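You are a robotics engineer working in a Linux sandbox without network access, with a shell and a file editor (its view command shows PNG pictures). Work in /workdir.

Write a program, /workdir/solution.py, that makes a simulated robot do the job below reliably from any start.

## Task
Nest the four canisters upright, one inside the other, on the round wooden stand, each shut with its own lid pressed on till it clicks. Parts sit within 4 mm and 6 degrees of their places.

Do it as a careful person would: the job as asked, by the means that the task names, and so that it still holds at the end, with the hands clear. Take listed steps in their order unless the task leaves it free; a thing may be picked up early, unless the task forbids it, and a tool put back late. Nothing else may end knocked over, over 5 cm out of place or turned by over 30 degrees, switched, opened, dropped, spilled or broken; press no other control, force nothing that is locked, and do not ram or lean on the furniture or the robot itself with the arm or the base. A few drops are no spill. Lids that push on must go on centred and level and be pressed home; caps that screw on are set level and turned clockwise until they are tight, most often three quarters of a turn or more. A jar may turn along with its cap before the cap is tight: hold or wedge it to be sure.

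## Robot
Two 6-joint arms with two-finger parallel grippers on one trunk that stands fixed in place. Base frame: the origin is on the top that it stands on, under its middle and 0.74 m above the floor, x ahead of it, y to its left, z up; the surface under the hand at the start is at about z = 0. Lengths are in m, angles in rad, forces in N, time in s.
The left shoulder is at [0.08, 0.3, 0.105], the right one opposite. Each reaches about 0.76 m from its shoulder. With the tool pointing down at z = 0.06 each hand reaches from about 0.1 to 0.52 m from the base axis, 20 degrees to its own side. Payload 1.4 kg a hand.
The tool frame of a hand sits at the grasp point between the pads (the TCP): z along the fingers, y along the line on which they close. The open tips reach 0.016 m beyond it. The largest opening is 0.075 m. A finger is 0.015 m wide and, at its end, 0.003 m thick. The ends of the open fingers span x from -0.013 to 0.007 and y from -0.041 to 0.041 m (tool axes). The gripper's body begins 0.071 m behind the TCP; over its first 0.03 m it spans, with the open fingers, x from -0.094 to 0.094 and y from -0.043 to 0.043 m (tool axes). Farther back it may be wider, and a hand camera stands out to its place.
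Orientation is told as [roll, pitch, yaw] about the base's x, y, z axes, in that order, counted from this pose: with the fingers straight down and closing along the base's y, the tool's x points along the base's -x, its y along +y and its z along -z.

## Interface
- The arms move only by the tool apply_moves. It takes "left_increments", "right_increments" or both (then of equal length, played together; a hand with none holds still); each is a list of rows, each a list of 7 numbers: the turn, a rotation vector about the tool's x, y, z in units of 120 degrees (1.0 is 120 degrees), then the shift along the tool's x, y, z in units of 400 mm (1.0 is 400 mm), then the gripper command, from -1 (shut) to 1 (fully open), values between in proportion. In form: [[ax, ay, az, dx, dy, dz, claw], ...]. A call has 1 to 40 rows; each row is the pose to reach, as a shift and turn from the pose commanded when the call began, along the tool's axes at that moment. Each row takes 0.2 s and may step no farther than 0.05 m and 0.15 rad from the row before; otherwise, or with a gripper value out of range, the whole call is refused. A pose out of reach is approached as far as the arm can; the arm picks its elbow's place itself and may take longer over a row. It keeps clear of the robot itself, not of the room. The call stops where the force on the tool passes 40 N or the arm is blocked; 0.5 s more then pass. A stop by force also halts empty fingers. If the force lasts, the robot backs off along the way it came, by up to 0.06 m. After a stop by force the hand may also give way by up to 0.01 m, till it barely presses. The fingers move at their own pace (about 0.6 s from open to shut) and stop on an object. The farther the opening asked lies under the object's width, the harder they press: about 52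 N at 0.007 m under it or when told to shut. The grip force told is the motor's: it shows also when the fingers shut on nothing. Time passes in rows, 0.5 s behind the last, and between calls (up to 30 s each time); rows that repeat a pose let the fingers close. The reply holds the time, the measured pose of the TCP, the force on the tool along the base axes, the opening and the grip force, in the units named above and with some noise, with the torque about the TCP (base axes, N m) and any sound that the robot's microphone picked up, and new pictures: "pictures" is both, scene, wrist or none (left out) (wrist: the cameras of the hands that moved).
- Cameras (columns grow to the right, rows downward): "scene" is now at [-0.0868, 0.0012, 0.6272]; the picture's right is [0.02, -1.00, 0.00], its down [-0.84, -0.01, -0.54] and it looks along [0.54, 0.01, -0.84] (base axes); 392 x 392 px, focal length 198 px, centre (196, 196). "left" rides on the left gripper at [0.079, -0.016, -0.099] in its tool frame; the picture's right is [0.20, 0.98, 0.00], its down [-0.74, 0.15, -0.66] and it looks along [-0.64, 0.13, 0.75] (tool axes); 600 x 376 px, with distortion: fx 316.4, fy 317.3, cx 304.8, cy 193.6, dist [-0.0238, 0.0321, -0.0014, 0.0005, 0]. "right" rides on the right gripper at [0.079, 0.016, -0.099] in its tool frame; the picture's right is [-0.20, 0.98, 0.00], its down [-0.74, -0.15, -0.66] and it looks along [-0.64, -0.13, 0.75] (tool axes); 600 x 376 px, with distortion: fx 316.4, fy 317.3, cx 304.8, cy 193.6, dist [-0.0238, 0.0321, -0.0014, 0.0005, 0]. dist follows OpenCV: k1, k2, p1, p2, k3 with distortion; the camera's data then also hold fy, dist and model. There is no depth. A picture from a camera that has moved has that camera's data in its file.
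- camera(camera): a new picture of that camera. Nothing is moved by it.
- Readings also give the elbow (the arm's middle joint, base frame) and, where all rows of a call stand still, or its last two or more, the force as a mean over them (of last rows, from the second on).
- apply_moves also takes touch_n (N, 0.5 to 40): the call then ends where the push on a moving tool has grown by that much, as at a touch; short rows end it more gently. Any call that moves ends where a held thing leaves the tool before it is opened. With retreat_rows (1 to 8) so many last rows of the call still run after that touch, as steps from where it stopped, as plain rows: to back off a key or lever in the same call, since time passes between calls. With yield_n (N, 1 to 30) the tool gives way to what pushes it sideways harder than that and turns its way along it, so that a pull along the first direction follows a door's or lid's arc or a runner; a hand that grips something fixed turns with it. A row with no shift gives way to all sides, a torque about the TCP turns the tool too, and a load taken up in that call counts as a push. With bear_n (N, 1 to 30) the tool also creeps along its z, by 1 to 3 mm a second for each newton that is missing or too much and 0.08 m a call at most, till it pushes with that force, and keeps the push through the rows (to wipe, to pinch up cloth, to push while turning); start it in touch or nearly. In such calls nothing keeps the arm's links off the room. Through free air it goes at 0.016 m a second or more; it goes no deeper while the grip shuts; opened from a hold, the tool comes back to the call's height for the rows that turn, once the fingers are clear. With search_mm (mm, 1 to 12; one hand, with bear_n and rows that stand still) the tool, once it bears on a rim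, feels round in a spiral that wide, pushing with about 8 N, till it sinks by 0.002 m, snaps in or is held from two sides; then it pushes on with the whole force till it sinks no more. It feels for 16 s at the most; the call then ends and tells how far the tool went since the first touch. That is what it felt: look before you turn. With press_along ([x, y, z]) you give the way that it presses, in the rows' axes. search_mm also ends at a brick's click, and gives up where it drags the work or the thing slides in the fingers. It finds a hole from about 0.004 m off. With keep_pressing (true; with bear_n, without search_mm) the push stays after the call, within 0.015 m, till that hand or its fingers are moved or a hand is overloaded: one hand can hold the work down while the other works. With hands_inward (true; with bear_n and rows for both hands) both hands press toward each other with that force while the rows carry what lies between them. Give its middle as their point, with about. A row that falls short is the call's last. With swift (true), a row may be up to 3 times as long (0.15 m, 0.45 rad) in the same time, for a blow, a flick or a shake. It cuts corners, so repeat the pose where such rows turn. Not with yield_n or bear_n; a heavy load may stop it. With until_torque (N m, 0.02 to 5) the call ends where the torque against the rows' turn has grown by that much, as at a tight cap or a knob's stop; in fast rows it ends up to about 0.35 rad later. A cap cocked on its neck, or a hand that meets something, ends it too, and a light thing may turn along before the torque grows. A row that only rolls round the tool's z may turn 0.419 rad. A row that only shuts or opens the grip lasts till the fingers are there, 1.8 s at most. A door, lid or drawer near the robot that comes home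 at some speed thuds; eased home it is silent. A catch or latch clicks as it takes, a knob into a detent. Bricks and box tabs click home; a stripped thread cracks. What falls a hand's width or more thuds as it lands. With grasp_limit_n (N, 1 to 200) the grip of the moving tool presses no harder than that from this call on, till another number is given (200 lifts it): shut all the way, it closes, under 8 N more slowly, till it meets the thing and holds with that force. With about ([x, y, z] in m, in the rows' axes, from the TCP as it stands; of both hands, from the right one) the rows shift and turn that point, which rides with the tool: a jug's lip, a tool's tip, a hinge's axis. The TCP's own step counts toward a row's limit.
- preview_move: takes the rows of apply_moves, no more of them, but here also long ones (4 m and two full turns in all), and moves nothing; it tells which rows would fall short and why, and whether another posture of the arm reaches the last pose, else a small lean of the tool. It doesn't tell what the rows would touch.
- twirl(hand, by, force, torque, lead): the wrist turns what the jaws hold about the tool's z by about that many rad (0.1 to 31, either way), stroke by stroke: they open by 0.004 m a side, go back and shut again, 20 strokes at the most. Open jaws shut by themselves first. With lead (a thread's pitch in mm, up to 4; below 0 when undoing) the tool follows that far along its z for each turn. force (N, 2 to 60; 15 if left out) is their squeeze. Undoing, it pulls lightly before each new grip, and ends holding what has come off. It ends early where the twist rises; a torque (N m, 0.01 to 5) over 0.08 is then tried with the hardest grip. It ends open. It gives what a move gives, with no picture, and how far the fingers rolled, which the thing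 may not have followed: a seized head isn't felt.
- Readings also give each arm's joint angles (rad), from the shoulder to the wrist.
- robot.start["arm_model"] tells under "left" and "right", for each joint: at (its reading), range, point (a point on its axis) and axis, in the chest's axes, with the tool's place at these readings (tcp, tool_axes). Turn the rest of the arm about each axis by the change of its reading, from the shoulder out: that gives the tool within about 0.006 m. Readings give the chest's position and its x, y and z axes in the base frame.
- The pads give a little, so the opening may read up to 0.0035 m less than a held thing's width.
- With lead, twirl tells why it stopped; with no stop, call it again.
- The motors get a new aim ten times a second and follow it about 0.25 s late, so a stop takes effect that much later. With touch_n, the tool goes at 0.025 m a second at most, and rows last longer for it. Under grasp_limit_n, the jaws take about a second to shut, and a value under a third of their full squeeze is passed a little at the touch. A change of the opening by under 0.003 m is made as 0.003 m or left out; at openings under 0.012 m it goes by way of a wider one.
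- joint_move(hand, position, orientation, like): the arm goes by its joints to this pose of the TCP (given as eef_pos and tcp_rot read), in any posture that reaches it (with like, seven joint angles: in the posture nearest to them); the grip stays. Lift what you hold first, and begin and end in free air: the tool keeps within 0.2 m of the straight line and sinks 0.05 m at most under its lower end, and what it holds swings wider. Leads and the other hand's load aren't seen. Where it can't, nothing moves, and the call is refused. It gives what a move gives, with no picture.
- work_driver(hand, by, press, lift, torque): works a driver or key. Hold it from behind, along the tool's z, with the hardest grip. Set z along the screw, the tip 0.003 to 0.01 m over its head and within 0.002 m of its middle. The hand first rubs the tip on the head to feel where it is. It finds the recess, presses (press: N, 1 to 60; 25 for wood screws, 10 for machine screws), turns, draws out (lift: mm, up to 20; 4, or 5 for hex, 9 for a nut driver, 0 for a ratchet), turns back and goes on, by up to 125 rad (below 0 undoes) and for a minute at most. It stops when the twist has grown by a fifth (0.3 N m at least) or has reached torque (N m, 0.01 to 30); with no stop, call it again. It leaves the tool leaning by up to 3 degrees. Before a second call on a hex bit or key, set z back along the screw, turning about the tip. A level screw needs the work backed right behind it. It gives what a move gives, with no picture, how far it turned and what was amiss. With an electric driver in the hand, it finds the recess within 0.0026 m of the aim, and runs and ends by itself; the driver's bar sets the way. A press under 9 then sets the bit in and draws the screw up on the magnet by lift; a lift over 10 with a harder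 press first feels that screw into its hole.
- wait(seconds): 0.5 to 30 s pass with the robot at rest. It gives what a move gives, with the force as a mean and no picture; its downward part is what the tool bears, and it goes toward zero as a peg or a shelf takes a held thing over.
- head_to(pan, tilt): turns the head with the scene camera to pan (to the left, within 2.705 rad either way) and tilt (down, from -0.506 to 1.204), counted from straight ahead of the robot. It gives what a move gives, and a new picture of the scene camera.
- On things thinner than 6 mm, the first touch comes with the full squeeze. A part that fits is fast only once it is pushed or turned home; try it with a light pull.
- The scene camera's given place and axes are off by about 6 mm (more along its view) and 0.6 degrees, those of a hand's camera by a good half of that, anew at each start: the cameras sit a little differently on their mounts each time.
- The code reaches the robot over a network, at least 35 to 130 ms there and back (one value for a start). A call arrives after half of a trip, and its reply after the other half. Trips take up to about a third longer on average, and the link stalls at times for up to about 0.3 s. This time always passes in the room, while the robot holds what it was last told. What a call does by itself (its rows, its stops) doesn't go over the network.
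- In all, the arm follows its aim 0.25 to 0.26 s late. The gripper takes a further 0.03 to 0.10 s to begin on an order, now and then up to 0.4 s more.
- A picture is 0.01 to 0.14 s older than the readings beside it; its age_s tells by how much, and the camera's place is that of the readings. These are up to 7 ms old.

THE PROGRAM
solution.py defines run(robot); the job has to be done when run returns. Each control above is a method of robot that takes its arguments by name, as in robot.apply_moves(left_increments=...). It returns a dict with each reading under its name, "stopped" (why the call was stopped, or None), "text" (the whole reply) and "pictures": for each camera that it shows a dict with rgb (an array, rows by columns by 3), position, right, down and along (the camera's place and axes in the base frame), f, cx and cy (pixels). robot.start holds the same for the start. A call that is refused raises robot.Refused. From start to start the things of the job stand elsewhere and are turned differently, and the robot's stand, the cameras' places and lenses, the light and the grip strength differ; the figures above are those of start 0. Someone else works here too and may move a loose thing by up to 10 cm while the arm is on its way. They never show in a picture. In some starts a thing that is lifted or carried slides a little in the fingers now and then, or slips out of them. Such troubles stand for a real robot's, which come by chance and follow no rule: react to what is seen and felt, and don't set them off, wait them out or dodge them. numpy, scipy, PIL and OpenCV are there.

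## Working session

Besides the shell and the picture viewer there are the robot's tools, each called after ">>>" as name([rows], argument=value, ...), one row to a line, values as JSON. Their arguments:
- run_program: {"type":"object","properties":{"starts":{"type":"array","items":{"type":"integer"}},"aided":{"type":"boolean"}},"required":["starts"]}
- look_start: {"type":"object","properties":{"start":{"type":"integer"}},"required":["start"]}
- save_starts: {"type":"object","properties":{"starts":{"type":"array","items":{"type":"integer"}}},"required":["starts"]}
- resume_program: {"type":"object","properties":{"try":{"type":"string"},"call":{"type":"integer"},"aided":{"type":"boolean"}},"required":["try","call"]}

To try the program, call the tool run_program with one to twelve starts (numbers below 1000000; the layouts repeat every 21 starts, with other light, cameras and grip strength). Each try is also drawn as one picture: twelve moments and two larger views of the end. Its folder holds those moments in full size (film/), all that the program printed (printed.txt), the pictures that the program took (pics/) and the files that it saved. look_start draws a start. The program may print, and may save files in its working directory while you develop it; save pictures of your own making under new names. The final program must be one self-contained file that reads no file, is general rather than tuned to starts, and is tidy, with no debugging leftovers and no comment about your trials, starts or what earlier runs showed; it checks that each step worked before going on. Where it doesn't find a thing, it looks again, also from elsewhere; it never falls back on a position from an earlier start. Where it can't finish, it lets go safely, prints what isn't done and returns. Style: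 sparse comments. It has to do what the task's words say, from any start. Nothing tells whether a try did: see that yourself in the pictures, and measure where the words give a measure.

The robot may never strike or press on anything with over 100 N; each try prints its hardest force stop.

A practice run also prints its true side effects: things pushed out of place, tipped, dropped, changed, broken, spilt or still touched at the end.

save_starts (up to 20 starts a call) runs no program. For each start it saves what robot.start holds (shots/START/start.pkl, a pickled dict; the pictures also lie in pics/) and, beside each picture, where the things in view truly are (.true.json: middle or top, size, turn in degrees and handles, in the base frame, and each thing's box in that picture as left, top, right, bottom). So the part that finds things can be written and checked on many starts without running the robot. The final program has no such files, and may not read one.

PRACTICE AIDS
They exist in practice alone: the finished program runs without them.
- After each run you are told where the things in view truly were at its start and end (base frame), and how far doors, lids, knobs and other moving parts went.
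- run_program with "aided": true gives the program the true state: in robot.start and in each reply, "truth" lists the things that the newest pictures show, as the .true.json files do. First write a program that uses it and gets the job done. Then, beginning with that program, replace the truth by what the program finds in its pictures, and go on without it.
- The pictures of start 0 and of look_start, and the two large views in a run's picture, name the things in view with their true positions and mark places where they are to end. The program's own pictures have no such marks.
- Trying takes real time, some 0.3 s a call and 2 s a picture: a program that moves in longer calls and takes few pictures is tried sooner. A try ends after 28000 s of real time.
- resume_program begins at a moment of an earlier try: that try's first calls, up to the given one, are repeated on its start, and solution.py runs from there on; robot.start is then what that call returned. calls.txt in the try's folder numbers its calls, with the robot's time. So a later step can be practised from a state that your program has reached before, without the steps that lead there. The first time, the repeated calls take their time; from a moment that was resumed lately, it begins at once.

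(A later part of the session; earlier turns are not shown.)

View /workdir/dev/m0.png

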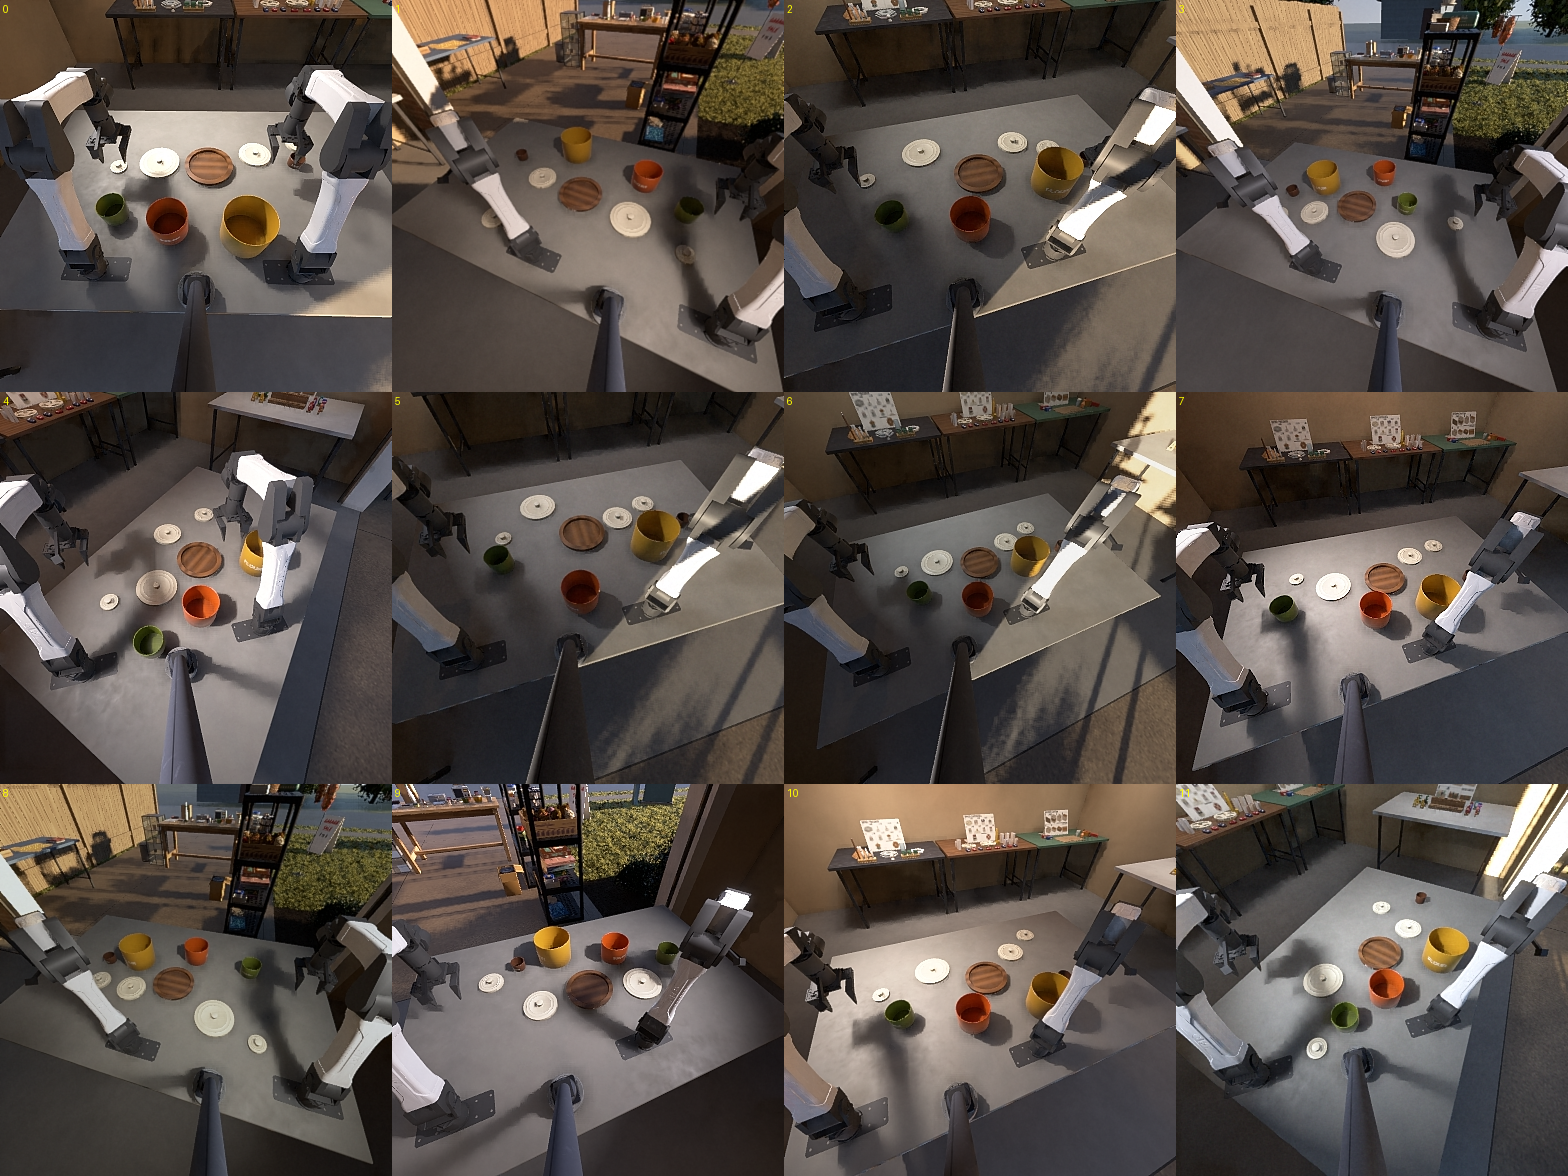

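View /workdir/dev/m1.png

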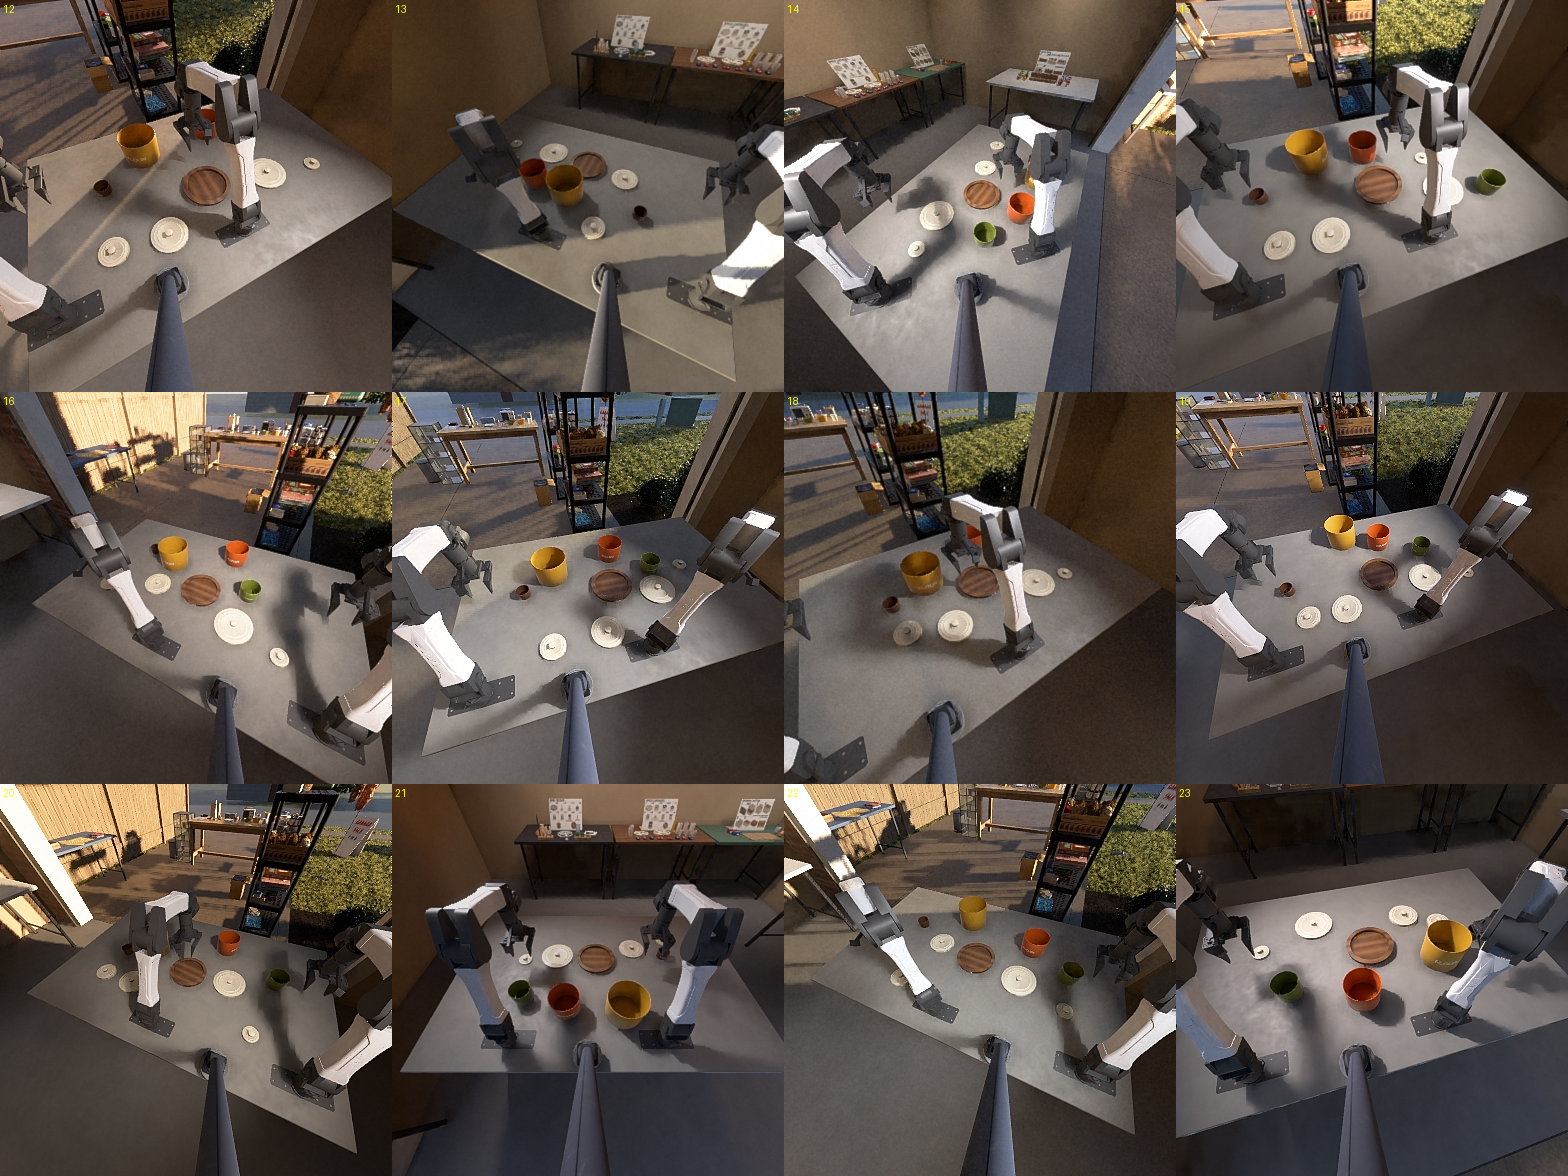

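```bash
cd /workdir; cat > dev/list2.py <<'E'
import json,glob,pickle,os,numpy as np
from PIL import Image, ImageDraw
ims=[]
for s in range(21):
    st=pickle.load(open(f'shots/{s}/start.pkl','rb'))
    for c in ['left','right']:
        n=len(json.load(open(f'shots/{s}/pics/000_{c}.true.json'))['things'])
        if n<2: continue
        im=Image.fromarray(st['pictures'][c]['rgb']); ImageDraw.Draw(im).text((3,3),f'{s} {c}',fill=(255,255,0)); ims.append(im)
print(len(ims))
for k in range(0,len(ims),9):
    M=Image.new('RGB',(600*3,376*3))
    for i,im in enumerate(ims[k:k+9]): M.paste(im,(600*(i%3),376*(i//3)))
    M.save(f'dev/w{k//9}.png')
E
python3 dev/list2.py; grep -c . dev/list.txt; cat shots/2/pics/000_right.true.json
```

```text
42
390
{"time_s": 0.0, "things": [{"name": "wooden stand", "centre": [0.425, -0.15, 0.011], "size": [0.196, 0.196, 0.022], "yaw": 90.0, "tilt": 0, "foot_top_z": [0.0, 0.022]}, {"name": "flour canister", "centre": [0.305, -0.407, 0.062], "size": [0.156, 0.156, 0.123], "yaw": -107.0, "tilt": 0, "foot_top_z": [0.0, 0.123], "box": [362, 88, 620, 360]}, {"name": "sugar canister", "centre": [0.21, -0.068, 0.048], "size": [0.124, 0.124, 0.096], "yaw": 47.0, "tilt": 0, "foot_top_z": [0.0, 0.096]}, {"name": "coffee canister", "centre": [0.296, 0.178, 0.035], "size": [0.092, 0.092, 0.069], "yaw": 39.0, "tilt": 0, "foot_top_z": [0.0, 0.069]}, {"name": "tea canister", "centre": [0.37, -0.591, 0.021], "size": [0.06, 0.06, 0.042], "yaw": 175.0, "tilt": 0, "foot_top_z": [0.0, 0.042], "box": [233, 241, 297, 307]}, {"name": "large canister lid", "centre": [0.608, 0.06, 0.014], "size": [0.164, 0.164, 0.028], "yaw": 93.0, "tilt": 0, "foot_top_z": [0.0, 0.028]}, {"name": "medium canister lid", "centre": [0.563, -0.347, 0.014], "size": [0.132, 0.132, 0.028],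 "yaw": -2.0, "tilt": 0, "foot_top_z": [0.0, 0.028]}, {"name": "small canister lid", "centre": [0.483, -0.485, 0.014], "size": [0.1, 0.1, 0.028], "yaw": -179.0, "tilt": 0, "foot_top_z": [0.0, 0.028], "box": [335, 273, 393, 325]}, {"name": "tiny canister lid", "centre": [0.507, 0.284, 0.014], "size": [0.068, 0.068, 0.028], "yaw": -37.0, "tilt": 0, "foot_top_z": [0.0, 0.028]}]}
```

View /workdir/dev/w0.png

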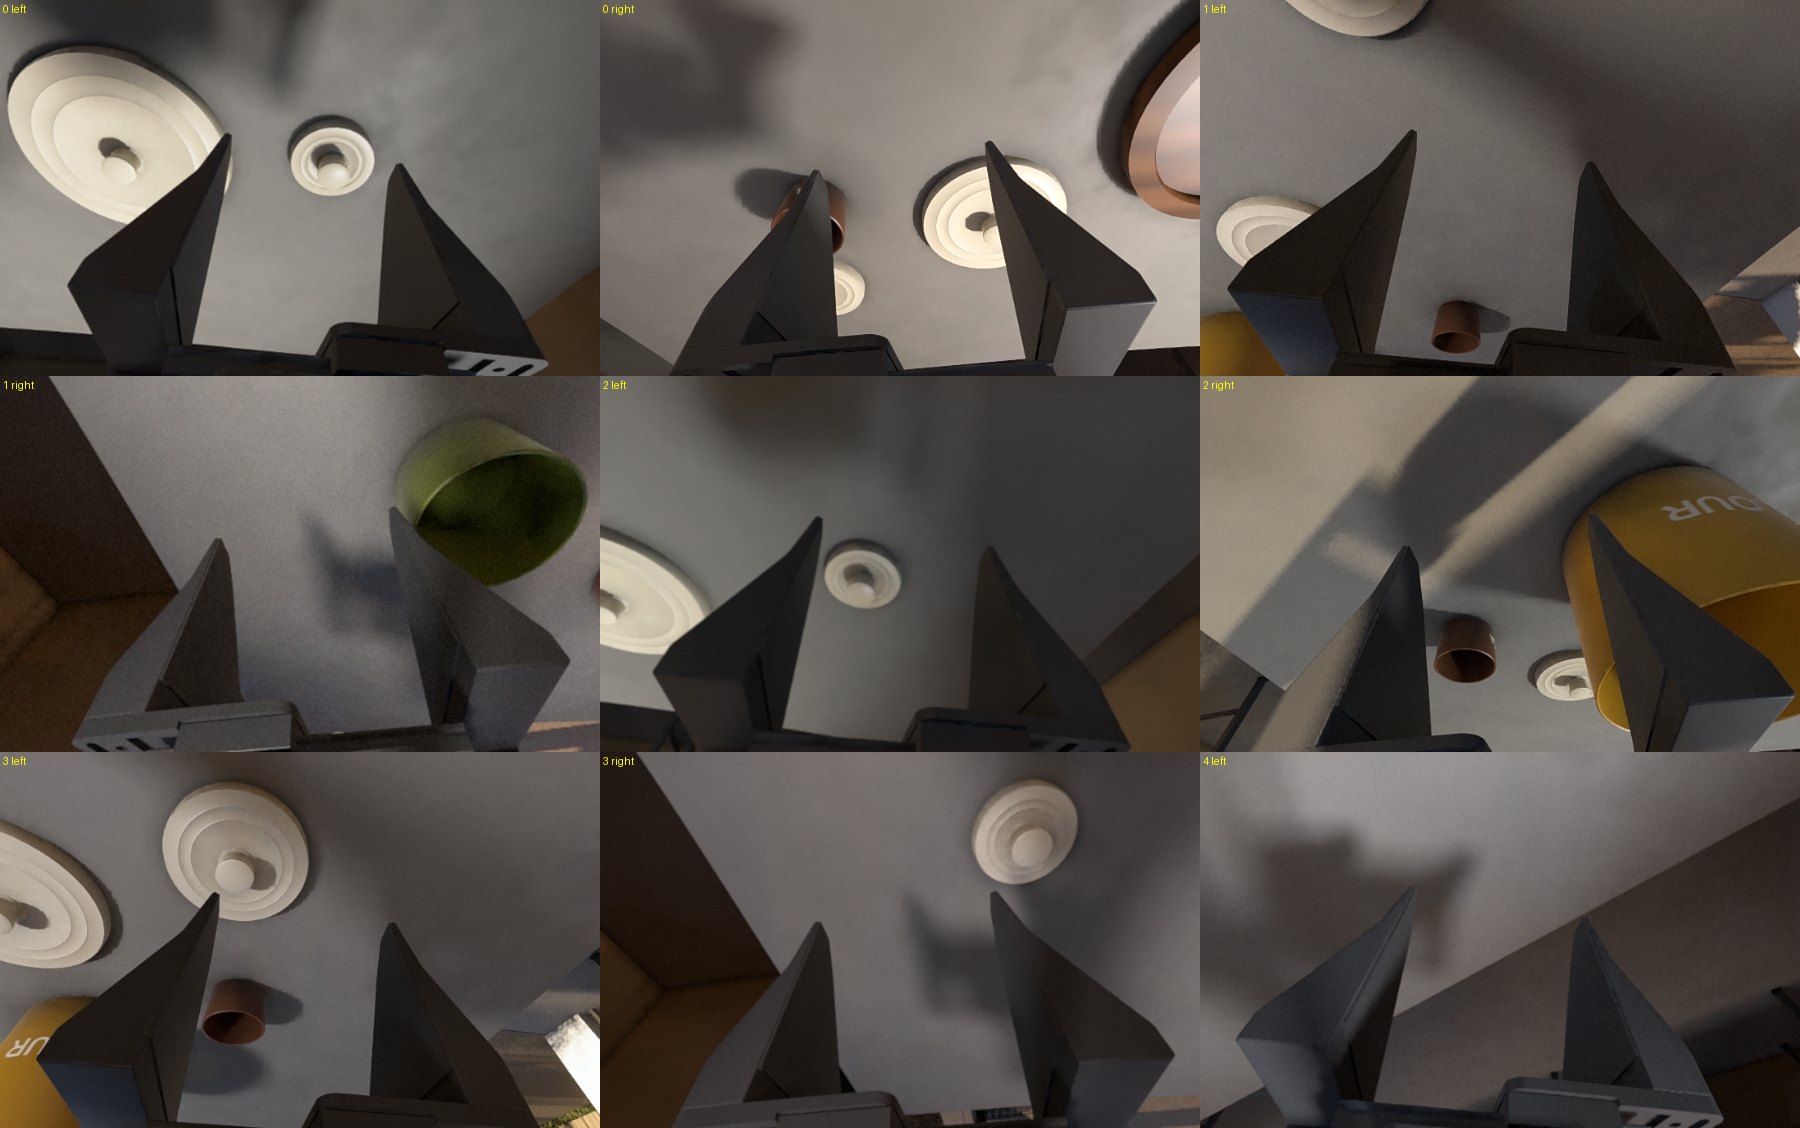

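```bash
cd /workdir; cat > dev/kin0.py <<'E'
import pickle,numpy as np
from scipy.spatial.transform import Rotation as Ro
np.set_printoptions(precision=4,suppress=True,linewidth=200)
def canon(m,q):
    P=np.array(m['point']);A=np.array(m['axis']);t=np.array(m['tcp']);T=np.array(m['tool_axes']).T
    R=np.eye(3);p=np.zeros(3);out=[]
    for i in range(7):
        out.append((R@P[i]+p,R@A[i]))
        if not A[i].any(): continue
        Ri=Ro.from_rotvec(A[i]/np.linalg.norm(A[i])*(q[i]-m['at'][i])).as_matrix()
        p=p+R@(P[i]-Ri@P[i]);R=R@Ri
    return out,R@t+p,R@T
for s in [0,1,2]:
  st=pickle.load(open(f'shots/{s}/start.pkl','rb'))
  for h in ['left','right']:
    o,t,T=canon(st['arm_model'][h],[0,0,0,np.pi/2,np.pi/2,np.pi/2,0])
    print(s,h,[list(np.round(a,4).tolist()) for a,b in o],t,T.ravel())
    if s==0: print([b for a,b in o])
    c=st['pictures'][h]; 
    R=Ro.from_euler('xyz',st[h+'_tcp_rot']).as_matrix()@np.diag([-1,1,-1.])
    print('   cam',R.T@(c['position']-st[h+'_eef_pos']),R.T@c['right'],R.T@c['down'],R.T@c['along'],c['f'],c['cx'],c['cy'],c['dist'])
import json
for s in range(21):
    th=json.load(open(f'shots/{s}/pics/000_scene.true.json'))['things']
    side=np.sign(th[0]['centre'][1])
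    print(s,' '.join('%s %.2f/%.2f(%4d)'%(t['name'][:3],np.hypot(t['centre'][0]-.06,t['centre'][1]-.3*side),np.hypot(t['centre'][0]-.06,t['centre'][1]+.3*side),np.degrees(np.arctan2(t['centre'][1]*side-.3,t['centre'][0]-.06))) for t in th))
E
python3 dev/kin0.py
```

```text
0 left [[0.06, 0.3, -0.0409], [0.08, 0.3, 0.0], [0.08, 0.3, 0.0], [0.0799, 0.3, 0.2641], [0.3249, 0.3, 0.3241], [0.3644, 0.3, 0.25], [0.325, 0.3, 0.2148]] [0.2809 0.3    0.0837] [-1.      0.0001  0.      0.0001  1.     -0.     -0.      0.     -1.    ]
[array([ 0.,  0., -1.]), array([-0.,  1.,  0.]), array([0., 0., 0.]), array([-0.,  1., -0.]), array([-0.,  1., -0.]), array([1.    , 0.    , 0.0001]), array([-0.,  0.,  1.])]
   cam [ 0.0792 -0.0166 -0.0985] [0.201  0.9796 0.0002] [-0.7392  0.1518 -0.6562] [-0.6428  0.1319  0.7546] 316.4 304.8 193.6 [-0.0238  0.0321 -0.0014  0.0005  0.    ]
0 right [[0.06, -0.3, -0.0409], [0.08, -0.3, 0.0], [0.08, -0.3, 0.0], [0.0799, -0.2999, 0.264], [0.325, -0.2999, 0.324], [0.3645, -0.3, 0.25], [0.325, -0.3, 0.2148]] [ 0.281  -0.3     0.0838] [-1.     -0.0001 -0.     -0.0001  1.      0.      0.      0.     -1.    ]
[array([0., 0., 1.]), array([-0.0001,  1.    ,  0.    ]), array([0., 0., 0.]), array([-0.0001,  1.    ,  0.    ]), array([-0.0001,  1.    ,  0.    ]), array([-1.    , -0.0001, -0.    ]), array([-0.,  0., -1.])]
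   cam [ 0.0799  0.0166 -0.0983] [-0.2044  0.9789  0.0006] [-0.7388 -0.1539 -0.6562] [-0.6423 -0.1346  0.7545] 316.4 304.8 193.6 [-0.0238  0.0321 -0.0014  0.0005  0.    ]
1 left [[0.06, 0.3, -0.0409], [0.08, 0.3, 0.0], [0.08, 0.3, 0.0], [0.08, 0.3, 0.264], [0.3249, 0.3, 0.324], [0.3645, 0.3, 0.25], [0.3249, 0.3, 0.2147]] [0.2809 0.3    0.0838] [-1.     -0.0002  0.0001 -0.0002  1.      0.0001 -0.0001  0.     -1.    ]
   cam [ 0.0792 -0.0161 -0.099 ] [0.2029 0.9792 0.0011] [-0.7378  0.1537 -0.6573] [-0.6438  0.1327  0.7537] 316.4 304.8 193.6 [-0.0238  0.0321 -0.0014  0.0005  0.    ]
1 right [[0.06, -0.3, -0.0409], [0.08, -0.2999, 0.0], [0.08, -0.2999, 0.0], [0.08, -0.3, 0.264], [0.325, -0.3, 0.324], [0.3645, -0.2999, 0.25], [0.325, -0.3, 0.2147]] [ 0.281  -0.3     0.0838] [-1.     -0.0001  0.     -0.0001  1.     -0.     -0.      0.     -1.    ]
   cam [ 0.078   0.0171 -0.0978] [-0.2027  0.9792  0.0002] [-0.7389 -0.1528 -0.6564] [-0.6427 -0.1332  0.7544] 316.4 304.8 193.6 [-0.0238  0.0321 -0.0014  0.0005  0.    ]
2 left [[0.06, 0.3, -0.0409], [0.08, 0.3, 0.0], [0.08, 0.3, 0.0], [0.08, 0.3, 0.2641], [0.325, 0.2999, 0.324], [0.3645, 0.3, 0.25], [0.325, 0.3, 0.2148]] [0.281  0.3    0.0837] [-1.     -0.0001 -0.0001 -0.0001  1.     -0.0001  0.0001 -0.0001 -1.    ]
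   cam [ 0.0792 -0.0163 -0.099 ] [0.2008 0.9796 0.0009] [-0.7385  0.152  -0.657 ] [-0.6437  0.1313  0.754 ] 316.4 304.8 193.6 [-0.0238  0.0321 -0.0014  0.0005  0.    ]
2 right [[0.06, -0.3, -0.0409], [0.08, -0.3, 0.0], [0.08, -0.3, 0.0], [0.08, -0.2999, 0.264], [0.325, -0.2999, 0.324], [0.3645, -0.3, 0.25], [0.325, -0.3, 0.2147]] [ 0.2809 -0.3     0.0838] [-1.      0.     -0.0002 -0.      1.      0.0001  0.0002  0.0001 -1.    ]
   cam [ 0.0778  0.0169 -0.0978] [-0.2049  0.9787  0.0002] [-0.7381 -0.1545 -0.6567] [-0.6428 -0.1346  0.7541] 316.4 304.8 193.6 [-0.0238  0.0321 -0.0014  0.0005  0.    ]
0 woo 0.48/0.53( -32) flo 0.19/0.46( -52) sug 0.41/0.25( -70) cof 0.61/0.18( -72) tea 0.44/0.82(  12) lar 0.63/0.45( -47) med 0.48/0.72(  -7) sma 0.56/0.92(  14) tin 0.74/0.40( -57)
1 woo 0.32/0.63(  -9) flo 0.58/0.89(   8) sug 0.58/0.57( -31) cof 0.62/0.39( -52) tea 0.56/1.04(  38) lar 0.40/0.41( -46) med 0.38/0.84(  25) sma 0.24/0.83(  72) tin 0.54/0.22( -68)
2 woo 0.39/0.58( -22) flo 0.27/0.75(  23) sug 0.28/0.40( -57) cof 0.53/0.27( -63) tea 0.43/0.94(  43) lar 0.66/0.60( -33) med 0.51/0.82(   5) sma 0.46/0.89(  23) tin 0.74/0.45( -52)
3 woo 0.32/0.63(  -9) flo 0.45/0.87(  21) sug 0.57/0.73( -13) cof 0.48/0.49( -37) tea 0.44/0.96(  45) lar 0.34/0.38( -53) med 0.26/0.77(  30) sma 0.34/0.91(  62) tin 0.63/0.36( -55)
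4 woo 0.37/0.58( -21) flo 0.29/0.76(  21) sug 0.22/0.42( -61) cof 0.38/0.22( -85) tea 0.61/0.93(   9) lar 0.42/0.36( -53) med 0.59/0.64( -24) sma 0.64/0.85(  -3) tin 0.57/0.24( -66)
5 woo 0.42/0.61( -19) flo 0.27/0.75(  22) sug 0.25/0.39( -64) cof 0.58/0.35( -55) tea 0.45/0.95(  41) lar 0.69/0.69( -25) med 0.45/0.78(   4) sma 0.53/0.93(  20) tin 0.66/0.48( -45)
6 woo 0.33/0.59( -17) flo 0.25/0.75(  27) sug 0.21/0.43( -61) cof 0.47/0.30( -60) tea 0.42/0.97(  54) lar 0.50/0.50( -37) med 0.41/0.80(  13) sma 0.52/0.97(  28) tin 0.63/0.42( -50)
7 woo 0.37/0.66(  -7) flo 0.19/0.72(  33) sug 0.24/0.48( -40) cof 0.59/0.32( -59) tea 0.43/0.98(  54) lar 0.49/0.49( -37) med 0.50/0.88(  16) sma 0.61/1.05(  30) tin 0.67/0.50( -43)
8 woo 0.32/0.63(  -8) flo 0.45/0.88(  22) sug 0.53/0.71( -11) cof 0.62/0.53( -39) tea 0.50/1.01(  41) lar 0.33/0.38( -55) med 0.27/0.77(  29) sma 0.39/0.94(  52) tin 0.46/0.20( -74)
9 woo 0.29/0.57( -20) flo 0.54/0.66( -19) sug 0.43/0.80(  11) cof 0.44/0.96(  44) tea 0.62/0.56( -35) lar 0.25/0.76(  29) med 0.41/0.40( -48) sma 0.66/0.47( -46) tin 0.35/0.92(  60)
10 woo 0.37/0.66(  -7) flo 0.19/0.73(  40) sug 0.25/0.46( -43) cof 0.51/0.33( -56) tea 0.36/0.91(  50) lar 0.57/0.60( -28) med 0.51/0.89(  15) sma 0.66/1.07(  25) tin 0.67/0.44( -49)
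11 woo 0.37/0.63( -13) flo 0.30/0.80(  32) sug 0.20/0.49( -41) cof 0.32/0.31( -73) tea 0.73/1.11(  21) lar 0.46/0.38( -50) med 0.49/0.86(  12) sma 0.69/0.93(   2) tin 0.42/0.19( -86)
12 woo 0.22/0.61(  -7) flo 0.55/0.64( -22) sug 0.54/0.90(  14) cof 0.53/1.01(  36) tea 0.56/0.43( -46) lar 0.29/0.85(  55) med 0.26/0.37( -68) sma 0.45/0.21( -73) tin 0.46/1.05(  75)
13 woo 0.43/0.72(  -3) flo 0.22/0.63(  -1) sug 0.30/0.81(  35) cof 0.49/1.03(  52) tea 0.42/0.34( -56) lar 0.49/0.92(  23) med 0.47/0.55( -30) sma 0.21/0.43( -61) tin 0.63/1.14(  45)
14 woo 0.37/0.58( -22) flo 0.41/0.88(  29) sug 0.18/0.63(   2) cof 0.22/0.42( -60) tea 0.59/1.01(  26) lar 0.48/0.35( -53) med 0.56/0.77(  -6) sma 0.77/1.03(   7) tin 0.50/0.18( -74)
15 woo 0.28/0.57( -20) flo 0.59/0.55( -35) sug 0.47/0.67( -13) cof 0.34/0.93(  69) tea 0.66/0.35( -58) lar 0.22/0.76(  41) med 0.35/0.29( -71) sma 0.52/0.16( -75) tin 0.38/0.82(  22)
16 woo 0.32/0.63(  -9) flo 0.48/0.89(  21) sug 0.62/0.77( -12) cof 0.47/0.51( -34) tea 0.58/1.05(  34) lar 0.33/0.40( -51) med 0.31/0.81(  33) sma 0.43/1.01(  68) tin 0.47/0.21( -71)
17 woo 0.32/0.63(  -9) flo 0.56/0.54( -34) sug 0.53/0.80(   0) cof 0.42/0.86(  24) tea 0.59/0.40( -51) lar 0.28/0.79(  32) med 0.17/0.47( -55) sma 0.37/0.26( -75) tin 0.50/1.01(  44)
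18 woo 0.34/0.74(   8) flo 0.49/0.64( -18) sug 0.60/0.95(  13) cof 0.48/0.95(  32) tea 0.51/0.49( -38) lar 0.34/0.89(  52) med 0.24/0.50( -35) sma 0.40/0.39( -49) tin 0.46/1.04(  67)
19 woo 0.28/0.57( -20) flo 0.61/0.68( -21) sug 0.48/0.74(  -3) cof 0.40/0.85(  26) tea 0.62/0.31( -60) lar 0.21/0.74(  33) med 0.33/0.33( -66) sma 0.49/0.20( -73) tin 0.37/0.95(  67)
20 woo 0.31/0.64(  -6) flo 0.46/0.91(  27) sug 0.60/0.71( -17) cof 0.63/0.43( -49) tea 0.48/1.01(  48) lar 0.41/0.47( -38) med 0.25/0.82(  54) sma 0.40/0.98(  68) tin 0.42/0.22( -75)
```

```bash
cd /workdir; cat > solution.py <<'E'
import numpy as np, pickle, sys, os, time
from scipy.spatial.transform import Rotation as Ro
np.set_printoptions(precision=4,suppress=True,linewidth=200)
DOWN=np.diag([-1.,1,-1])
BASE={'left':np.array([.06,.3]),'right':np.array([.06,-.3])}
def pose(r,h): return np.array(r[h+'_eef_pos']),Ro.from_euler('xyz',r[h+'_tcp_rot']).as_matrix()@DOWN
def ori(yaw,pitch): return Ro.from_euler('xyz',[0,-pitch,yaw]).as_matrix()@DOWN
def run(robot):
    print(os.getcwd(),os.path.exists('/workdir/dev'),[a for a in dir(robot) if not a.startswith('_')])
    log=[robot.start]; st={'r':robot.start}; cmd={}
    def rec(r): log.append(r); st['r']=r; return r
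    def rows(h,p,R,g,step=.03):
        p0,R0=cmd[h]; d=R0.T@(p-p0); w=Ro.from_matrix(R0.T@R).as_rotvec()
        n=int(max(1,np.ceil(np.linalg.norm(d)/step),np.ceil(np.linalg.norm(w)/.12)))
        return [list(w*k/n/(2*np.pi/3))+list(d*k/n/.4)+[g] for k in range(1,n+1)]
    def go(h,p,R,g=1,pic='wrist',**kw):
        p=np.array(p,float)
        r=rec(robot.apply_moves(**{h+'_increments':rows(h,p,R,g)},pictures=pic,**kw)); cmd[h]=(p,R)
        pm,Rm=pose(r,h); print('GO',h,p,'err',pm-p,np.degrees(Ro.from_matrix(Rm@R.T).as_rotvec()),r['stopped'],r[h+'_contact_force'],r[h+'_joint angles'],r['time_s'])
        return r
    for h,s in (('left',1),('right',-1)):
        r=rec(robot.joint_move(hand=h,position=[.42,.3*s,.2],orientation=[0,-.5,0])); print(r['text']); cmd[h]=(np.array([.42,.3*s,.2]),ori(0,.5))
    print(robot.preview_move(right_increments=[[0,0,0,0,0,-.5,1],[0,0,0,-1.5,0,0,1]]))
    r=rec(robot.camera(camera='scene')); print(r.keys(), r['text'])
    T={t['name']:np.array(t['centre']) for t in (robot.start['truth']['things'] if isinstance(robot.start['truth'],dict) else robot.start['truth'])}
    print(robot.start['truth'])
    def near(h,name,z,back,pitch,g=1):
        c=T[name][:2]; d=c-BASE[h]; yaw=np.arctan2(d[1],d[0]); u=d/np.linalg.norm(d)
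        return go(h,[*(c-back*u),z],ori(yaw,pitch),g)
    r=near('right','wooden stand',.17,.05,.4); print(r['text'])
    near('right','wooden stand',.10,.03,.2)
    near('right','wooden stand',.06,.0,.2)
    near('right','wooden stand',.06,.0,.2,0)
    near('right','wooden stand',.06,.0,.2,-1)
    near('right','medium canister lid',.08,.0,.2)
    near('right','medium canister lid',.045,.0,.2)
    near('right','medium canister lid',.07,.08,.8)
    near('right','medium canister lid',.12,.0,.3)
    near('right','tea canister',.1,.0,.1)
    near('right','tea canister',.07,-.03,.1)
    go('right',[.3,-.2,.2],ori(.4,.3))
    near('right','flour canister',.16,-.06,.0)
    go('right',[.3,-.35,.2],ori(-.2,.3))
    near('left','tiny canister lid',.05,.0,.1)
    near('left','tiny canister lid',.06,.06,.7)
    near('left','tiny canister lid',.15,.0,.3)
    near('left','coffee canister',.12,-.05,.0)
    near('left','coffee canister',.16,-.05,.0)
    near('left','sugar canister',.14,-.05,.0)
    pickle.dump(log,open('log.pkl','wb'))
E
```

```text
(no output)
```

>>> run_program(starts=[0], aided=true)

```text
start 0: the program ran to its end; ended at 35 s after 24 calls; force stops 0; side effects: none; picture: runs/004_start0/film.png
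truly, at the start (base frame, m): wooden stand middle [0.465, -0.042, 0.011], turned 91.0 degrees; flour canister middle [0.174, -0.15, 0.062], turned -10.0 degrees; sugar canister middle [0.195, 0.091, 0.048], turned -82.0 degrees; coffee canister middle [0.243, 0.283, 0.035], turned 107.0 degrees; tea canister middle [0.487, -0.395, 0.021], turned -108.0 degrees; large canister lid middle [0.485, 0.16, 0.014], turned 0.0 degrees; medium canister lid middle [0.537, -0.239, 0.014], turned -77.0 degrees; small canister lid middle [0.607, -0.439, 0.014], turned 12.0 degrees; tiny canister lid middle [0.458, 0.323, 0.014], turned 73.0 degrees
truly, at the end (base frame, m): wooden stand middle [0.465, -0.042, 0.011], turned 91.0 degrees; flour canister middle [0.174, -0.15, 0.062], turned -10.0 degrees; sugar canister middle [0.195, 0.091, 0.048], turned -82.0 degrees; coffee canister middle [0.243, 0.283, 0.035], turned 107.0 degrees; tea canister middle [0.487, -0.395, 0.021], turned -108.0 degrees; large canister lid middle [0.485, 0.16, 0.014], turned 0.0 degrees; medium canister lid middle [0.537, -0.239, 0.014], turned -77.0 degrees; small canister lid middle [0.607, -0.439, 0.014], turned 12.0 degrees; tiny canister lid middle [0.458, 0.323, 0.014], turned 73.0 degrees
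.8] [0.571, 0.895, 0.0, 0.763, 1.279, 1.571, 0.005] 8.6
GO right [ 0.537 -0.239  0.08 ] err [-0.0005  0.003   0.0046] [-0.1963 -0.6613  0.2743] None [-8.7, -0.3, -2.9] [0.134, 0.916, 0.0, 0.642, 1.374, 1.576, 0.003] 10.8
GO right [ 0.537 -0.239  0.045] err [-0.0012  0.0015 -0.0085] [-0.4548  1.3279  0.05  ] None [7.1, 0.5, 0.8] [0.133, 0.916, 0.0, 0.834, 1.215, 1.576, 0.002] 11.8
GO right [ 0.4576 -0.2491  0.07  ] err [ 0.0004  0.0001 -0.001 ] [-0.0796  0.6252 -0.0683] None [4.5, 1.6, 1.2] [0.127, 0.037, 0.0, 2.178, 0.14, 1.573, 0.002] 13.6
GO right [ 0.537 -0.239  0.12 ] err [0.0009 0.0002 0.0041] [ 0.2108 -0.7816  0.1382] None [-8.5, -1.0, -3.3] [0.127, 0.801, 0.0, 0.698, 1.328, 1.569, -0.003] 15.2
GO right [ 0.487 -0.395  0.1  ] err [0.0012 0.0021 0.0024] [-0.1858 -0.8391  0.1098] None [-7.9, 0.7, -1.9] [-0.215, 0.794, 0.0, 0.794, 1.438, 1.571, 0.002] 17.1
GO right [ 0.5163 -0.4015  0.07  ] err [ 0.0075 -0.0008  0.0008] [-0.3629 -2.1498 -0.0484] None [-8.7, 2.5, -2.7] [-0.218, 1.005, 0.0, 0.532, 1.466, 1.569, 0.002] 18.1
GO right [ 0.3 -0.2  0.2] err [ 0.0037  0.0021 -0.0002] [ 0.2126 -0.2209  0.206 ] None [2.0, 0.7, 1.1] [0.394, -0.101, 0.0, 1.613, 1.326, 1.566, -0.007] 20.9
GO right [ 0.2103 -0.1022  0.16  ] err [ 0.0001 -0.0001 -0.0016] [-0.1606 -0.022   0.0617] None [-1.2, -0.8, -0.5] [0.922, 0.084, 0.0, 1.606, 1.452, 1.573, 0.0] 22.5
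GO right [ 0.3  -0.35  0.2 ] err [-0.0059  0.     -0.0009] [-0.0595  0.538   0.1218] None [-1.4, 1.4, -3.1] [-0.208, -0.182, 0.0, 1.682, 1.349, 1.573, -0.01] 25.1
GO left [0.458 0.323 0.05 ] err [ 0.0015 -0.0019  0.0032] [-0.1483 -0.41   -0.2312] None [-5.9, -1.1, -1.2] [-0.054, 0.592, 0.0, 1.328, 1.115, 1.566, 0.0] 26.9
GO left [0.3981 0.3195 0.06  ] err [ 0.0018 -0.0018  0.0003] [-0.1544  0.3929 -0.2091] None [3.8, 0.0, 0.4] [-0.052, -0.127, 0.0, 2.318, 0.258, 1.571, 0.002] 28.5
GO left [0.458 0.323 0.15 ] err [-0.0011  0.0001  0.0007] [-0.0826 -0.4639 -0.0185] None [-5.7, -0.8, -3.7] [-0.059, 0.382, 0.0, 1.257, 1.197, 1.567, -0.002] 29.9
GO left [0.2928 0.2784 0.12  ] err [ 0.0028  0.0039 -0.0005] [ 0.0878 -0.2958  0.0937] None [4.9, 0.7, 1.9] [0.079, 0.026, 0.0, 1.819, 1.292, 1.573, -0.012] 31.7
GO left [0.2928 0.2784 0.16  ] err [-0.0012  0.0025 -0.0017] [ 0.1301  0.1605 -0.0786] None [-1.5, 1.4, -2.2] [0.084, 0.026, 0.0, 1.669, 1.45, 1.573, -0.01] 32.7
GO left [0.2221 0.049  0.14  ] err [-0.0015  0.0002  0.0007] [-0.2691  0.0983  0.4171] None [-1.4, 1.9, -1.1] [0.998, 0.265, 0.0, 1.461, 1.412, 1.567, 0.009] 35.1
```

```bash
cd /workdir; ls runs/004_start0 runs/004_start0/pics | head -60; cut -c1-900 runs/004_start0/printed.txt | head -120; cat runs/004_start0/calls.txt | cut -c1-200 | head -5
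```

```text
runs/004_start0:
calls.txt
film
film.png
log.pkl
pics
printed.txt
solution.py

runs/004_start0/pics:
000_left.json
000_left.png
000_right.json
000_right.png
000_scene.json
000_scene.png
004_scene.json
004_scene.png
005_right.json
005_right.png
006_right.json
006_right.png
007_right.json
007_right.png
008_right.json
008_right.png
010_right.json
010_right.png
011_right.json
011_right.png
012_right.json
012_right.png
013_right.json
013_right.png
015_right.json
015_right.png
016_right.json
016_right.png
017_right.json
017_right.png
018_right.json
018_right.png
020_right.json
020_right.png
021_right.json
021_right.png
022_left.json
022_left.png
024_left.json
024_left.png
025_left.json
025_left.png
026_left.json
026_left.png
027_left.json
027_left.png
029_left.json
029_left.png
/workdir/runs/004_start0 True ['Refused', 'start']
time_s: 1.0
left_eef_pos: [0.4213, 0.2973, 0.2047]
left_tcp_rot: [-0.007, -0.513, 0.0]
left_contact_force: [-1.8, -0.3, 0.1]
left_torque: [-0.01, -0.05, 0.0]
left_gripper_width: 0.0749
left_grip_force: 0.0
left_joint angles: [0.005, 0.07, 0.0, 1.471, 1.087, 1.566, 0.003]
left_elbow: [0.0991, 0.3, 0.368]
right_eef_pos: [0.398, -0.2955, 0.1205]
right_tcp_rot: [0.007, 0.026, 0.002]
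right_contact_force: [0.0, 0.2, -0.4]
right_torque: [-0.01, 0.0, -0.02]
right_gripper_width: 0.0749
right_grip_force: 0.1
right_joint angles: [0.009, 0.457, 0.0, 1.283, 1.428, 1.564, 0.007]
right_elbow: [0.1969, -0.299, 0.342]
chest position: [-0.0001, 0.0001, 0.1048]
chest axes: [[1.0, 0.0, 0.0], [0.0, 1.0, 0.0], [0.0, 0.0, 1.0]]
head pan, tilt: [0.016, 0.995]
time_s: 2.0
left_eef_pos: [0.4214, 0.2973, 0.2047]
left_tcp_rot: [-0.007, -0.513, 0.0]
left_contact_force: [-0.4, -0.4, 0.3]
left_torque: [-0.05, -0.04, 0.01]
left_gripper_width: 0.0749
left_grip_force: 0.0
left_joint angles: [0.005, 0.07, 0.0, 1.471, 1.087, 1.566, 0.003]
left_elbow: [0.0991, 0.3, 0.368]
right_eef_pos: [0.4195, -0.2981, 0.201]
right_tcp_rot: [0.004, -0.504, 0.0]
right_contact_force: [0.1, 0.4, 1.2]
right_torque: [0.03, 0.0, -0.01]
right_gripper_width: 0.0749
right_grip_force: 0.1
right_joint angles: [0.003, 0.068, 0.0, 1.485, 1.084, 1.567, 0.002]
right_elbow: [0.098, -0.2999, 0.3682]
chest position: [-0.0001, 0.0001, 0.1048]
chest axes: [[1.0, 0.0, 0.0], [0.0, 1.0, 0.0], [0.0, 0.0, 1.0]]
head pan, tilt: [0.016, 0.995]
{'stopped': None, 'text': 'right hand would fall short: row 1, 2 (row 1: joint 4 at its end (1 is at the shoulder); short by 0.085 m and 0.0 rad; no clear posture reaches the last pose from here)', 'right hand would fall short': 'row 1, 2 (row 1: joint 4 at its end (1 is at the shoulder); short by 0.085 m and 0.0 rad; no clear posture reaches the last pose from here)', 'truth': [{'name': 'wooden stand', 'centre': [0.465, -0.042, 0.011], 'size': [0.196, 0.196, 0.022], 'yaw': 91.0, 'tilt': 0, 'foot_top_z': [0.0, 0.022]}, {'name': 'flour canister', 'centre': [0.174, -0.15, 0.062], 'size': [0.156, 0.156, 0.123], 'yaw': -10.0, 'tilt': 0, 'foot_top_z': [0.0, 0.123]}, {'name': 'sugar canister',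 'centre': [0.195, 0.091, 0.048], 'size': [0.124, 0.124, 0.096], 'yaw': -82.0, 'tilt': 0, 'foot_top_z': [0.0, 0.096]}, {'name': 'coffee canister', 'centre': [0.243, 0.283, 0.035], 'size': [0.092, 0.092, 0
dict_keys(['stopped', 'text', 'taken', 'truth', 'pictures']) taken
[{'name': 'wooden stand', 'centre': [0.465, -0.042, 0.011], 'size': [0.196, 0.196, 0.022], 'yaw': 91.0, 'tilt': 0, 'foot_top_z': [0.0, 0.022]}, {'name': 'flour canister', 'centre': [0.174, -0.15, 0.062], 'size': [0.156, 0.156, 0.123], 'yaw': -10.0, 'tilt': 0, 'foot_top_z': [0.0, 0.123]}, {'name': 'sugar canister', 'centre': [0.195, 0.091, 0.048], 'size': [0.124, 0.124, 0.096], 'yaw': -82.0, 'tilt': 0, 'foot_top_z': [0.0, 0.096]}, {'name': 'coffee canister', 'centre': [0.243, 0.283, 0.035], 'size': [0.092, 0.092, 0.069], 'yaw': 107.0, 'tilt': 0, 'foot_top_z': [0.0, 0.069]}, {'name': 'tea canister', 'centre': [0.487, -0.395, 0.021], 'size': [0.06, 0.06, 0.042], 'yaw': -108.0, 'tilt': 0, 'foot_top_z': [0.0, 0.042]}, {'name': 'large canister lid', 'centre': [0.485, 0.16, 0.014], 'size': [0.164, 0.164, 0.028], 'yaw': 0.0, 'tilt': 0, 'foot_top_z': [0.0, 0.028]}, {'name': 'medium canister lid',
GO right [ 0.4228 -0.0689  0.17  ] err [ 0.0002 -0.0002  0.0029] [ 0.2171 -0.5406 -0.4582] None [-4.4, -3.6, -3.6] [0.567, 0.438, 0.0, 1.105, 1.19, 1.576, 0.007] 4.4
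time_s: 4.4
left_eef_pos: [0.4213, 0.2975, 0.2046]
left_tcp_rot: [-0.007, -0.513, 0.0]
left_contact_force: [0.4, 0.3, 1.1]
left_torque: [-0.03, -0.02, 0.0]
left_gripper_width: 0.0749
left_grip_force: 0.0
left_joint angles: [0.005, 0.07, 0.0, 1.471, 1.087, 1.566, 0.003]
left_elbow: [0.0991, 0.3, 0.368]
right_eef_pos: [0.423, -0.0691, 0.1729]
right_tcp_rot: [-0.002, -0.41, 0.56]
right_contact_force: [-4.4, -3.6, -3.6]
right_torque: [0.0, -0.05, -0.02]
right_gripper_width: 0.0749
right_grip_force: 0.1
right_joint angles: [0.567, 0.438, 0.0, 1.105, 1.19, 1.576, 0.007]
right_elbow: [0.1709, -0.2289, 0.3441]
right joints allow a turn about the tool's z of: [2.094, -2.094]
chest position: [-0.0001, 0.0001, 0.1048]
chest axes: [[1.0, 0.0, 0.0], [0.0, 1.0, 0.0], [0.0, 0.0, 1.0]]
head pan, tilt: [0.016, 0.995]
GO right [ 0.4397 -0.0581  0.1   ] err [-0.0006  0.0018  0.0048] [ 0.338  -0.5319 -0.1265] None [-5.8, -4.8, -3.1] [0.571, 0.726, 0.0, 0.901, 1.304, 1.573, 0.005] 5.6
GO right [ 0.465 -0.042  0.06 ] err [-0.0006  0.0019  0.0046] [ 0.0615 -0.0967 -0.1265] None [-6.1, -3.6, -1.6] [0.571, 0.895, 0.0, 0.763, 1.281, 1.571, 0.005] 6.6
GO right [ 0.465 -0.042  0.06 ] err [0.0007 0.0025 0.0044] [ 0.3713 -0.375  -0.1033] None [0.5, 0.7, 0.9] [0.571, 0.895, 0.0, 0.763, 1.274, 1.571, 0.005] 7.6
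GO right [ 0.465 -0.042  0.06 ] err [-0.0002  0.0021  0.0043] [ 0.123  -0.1934 -0.0692] None [-4.7, -2.3, -0.8] [0.571, 0.895, 0.0, 0.763, 1.279, 1.571, 0.005] 8.6
GO right [ 0.537 -0.239  0.08 ] err [-0.0005  0.003   0.0046] [-0.1963 -0.6613  0.2743] None [-8.7, -0.3, -2.9] [0.134, 0.916, 0.0, 0.642, 1.374, 1.576, 0.003] 10.8
GO right [ 0.537 -0.239  0.045] err [-0.0012  0.0015 -0.0085] [-0.4548  1.3279  0.05  ] None [7.1, 0.5, 0.8] [0.133, 0.916, 0.0, 0.834, 1.215, 1.576, 0.002] 11.8
GO right [ 0.4576 -0.2491  0.07  ] err [ 0.0004  0.0001 -0.001 ] [-0.0796  0.6252 -0.0683] None [4.5, 1.6, 1.2] [0.127, 0.037, 0.0, 2.178, 0.14, 1.573, 0.002] 13.6
GO right [ 0.537 -0.239  0.12 ] err [0.0009 0.0002 0.0041] [ 0.2108 -0.7816  0.1382] None [-8.5, -1.0, -3.3] [0.127, 0.801, 0.0, 0.698, 1.328, 1.569, -0.003] 15.2
GO right [ 0.487 -0.395  0.1  ] err [0.0012 0.0021 0.0024] [-0.1858 -0.8391  0.1098] None [-7.9, 0.7, -1.9] [-0.215, 0.794, 0.0, 0.794, 1.438, 1.571, 0.002] 17.1
GO right [ 0.5163 -0.4015  0.07  ] err [ 0.0075 -0.0008  0.0008] [-0.3629 -2.1498 -0.0484] None [-8.7, 2.5, -2.7] [-0.218, 1.005, 0.0, 0.532, 1.466, 1.569, 0.002] 18.1
GO right [ 0.3 -0.2  0.2] err [ 0.0037  0.0021 -0.0002] [ 0.2126 -0.2209  0.206 ] None [2.0, 0.7, 1.1] [0.394, -0.101, 0.0, 1.613, 1.326, 1.566, -0.007] 20.9
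GO right [ 0.2103 -0.1022  0.16  ] err [ 0.0001 -0.0001 -0.0016] [-0.1606 -0.022   0.0617] None [-1.2, -0.8, -0.5] [0.922, 0.084, 0.0, 1.606, 1.452, 1.573, 0.0] 22.5
GO right [ 0.3  -0.35  0.2 ] err [-0.0059  0.     -0.0009] [-0.0595  0.538   0.1218] None [-1.4, 1.4, -3.1] [-0.208, -0.182, 0.0, 1.682, 1.349, 1.573, -0.01] 25.1
GO left [0.458 0.323 0.05 ] err [ 0.0015 -0.0019  0.0032] [-0.1483 -0.41   -0.2312] None [-5.9, -1.1, -1.2] [-0.054, 0.592, 0.0, 1.328, 1.115, 1.566, 0.0] 26.9
GO left [0.3981 0.3195 0.06  ] err [ 0.0018 -0.0018  0.0003] [-0.1544  0.3929 -0.2091] None [3.8, 0.0, 0.4] [-0.052, -0.127, 0.0, 2.318, 0.258, 1.571, 0.002] 28.5
GO left [0.458 0.323 0.15 ] err [-0.0011  0.0001  0.0007] [-0.0826 -0.4639 -0.0185] None [-5.7, -0.8, -3.7] [-0.059, 0.382, 0.0, 1.257, 1.197, 1.567, -0.002] 29.9
GO left [0.2928 0.2784 0.12  ] err [ 0.0028  0.0039 -0.0005] [ 0.0878 -0.2958  0.0937] None [4.9, 0.7, 1.9] [0.079, 0.026, 0.0, 1.819, 1.292, 1.573, -0.012] 31.7
GO left [0.2928 0.2784 0.16  ] err [-0.0012  0.0025 -0.0017] [ 0.1301  0.1605 -0.0786] None [-1.5, 1.4, -2.2] [0.084, 0.026, 0.0, 1.669, 1.45, 1.573, -0.01] 32.7
GO left [0.2221 0.049  0.14  ] err [-0.0015  0.0002  0.0007] [-0.2691  0.0983  0.4171] None [-1.4, 1.9, -1.1] [0.998, 0.265, 0.0, 1.461, 1.412, 1.567, 0.009] 35.1
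1 1.0 s joint_move
2 2.0 s joint_move
3 2.1 s preview_move
4 2.2 s camera
5 4.4 s apply_moves
```

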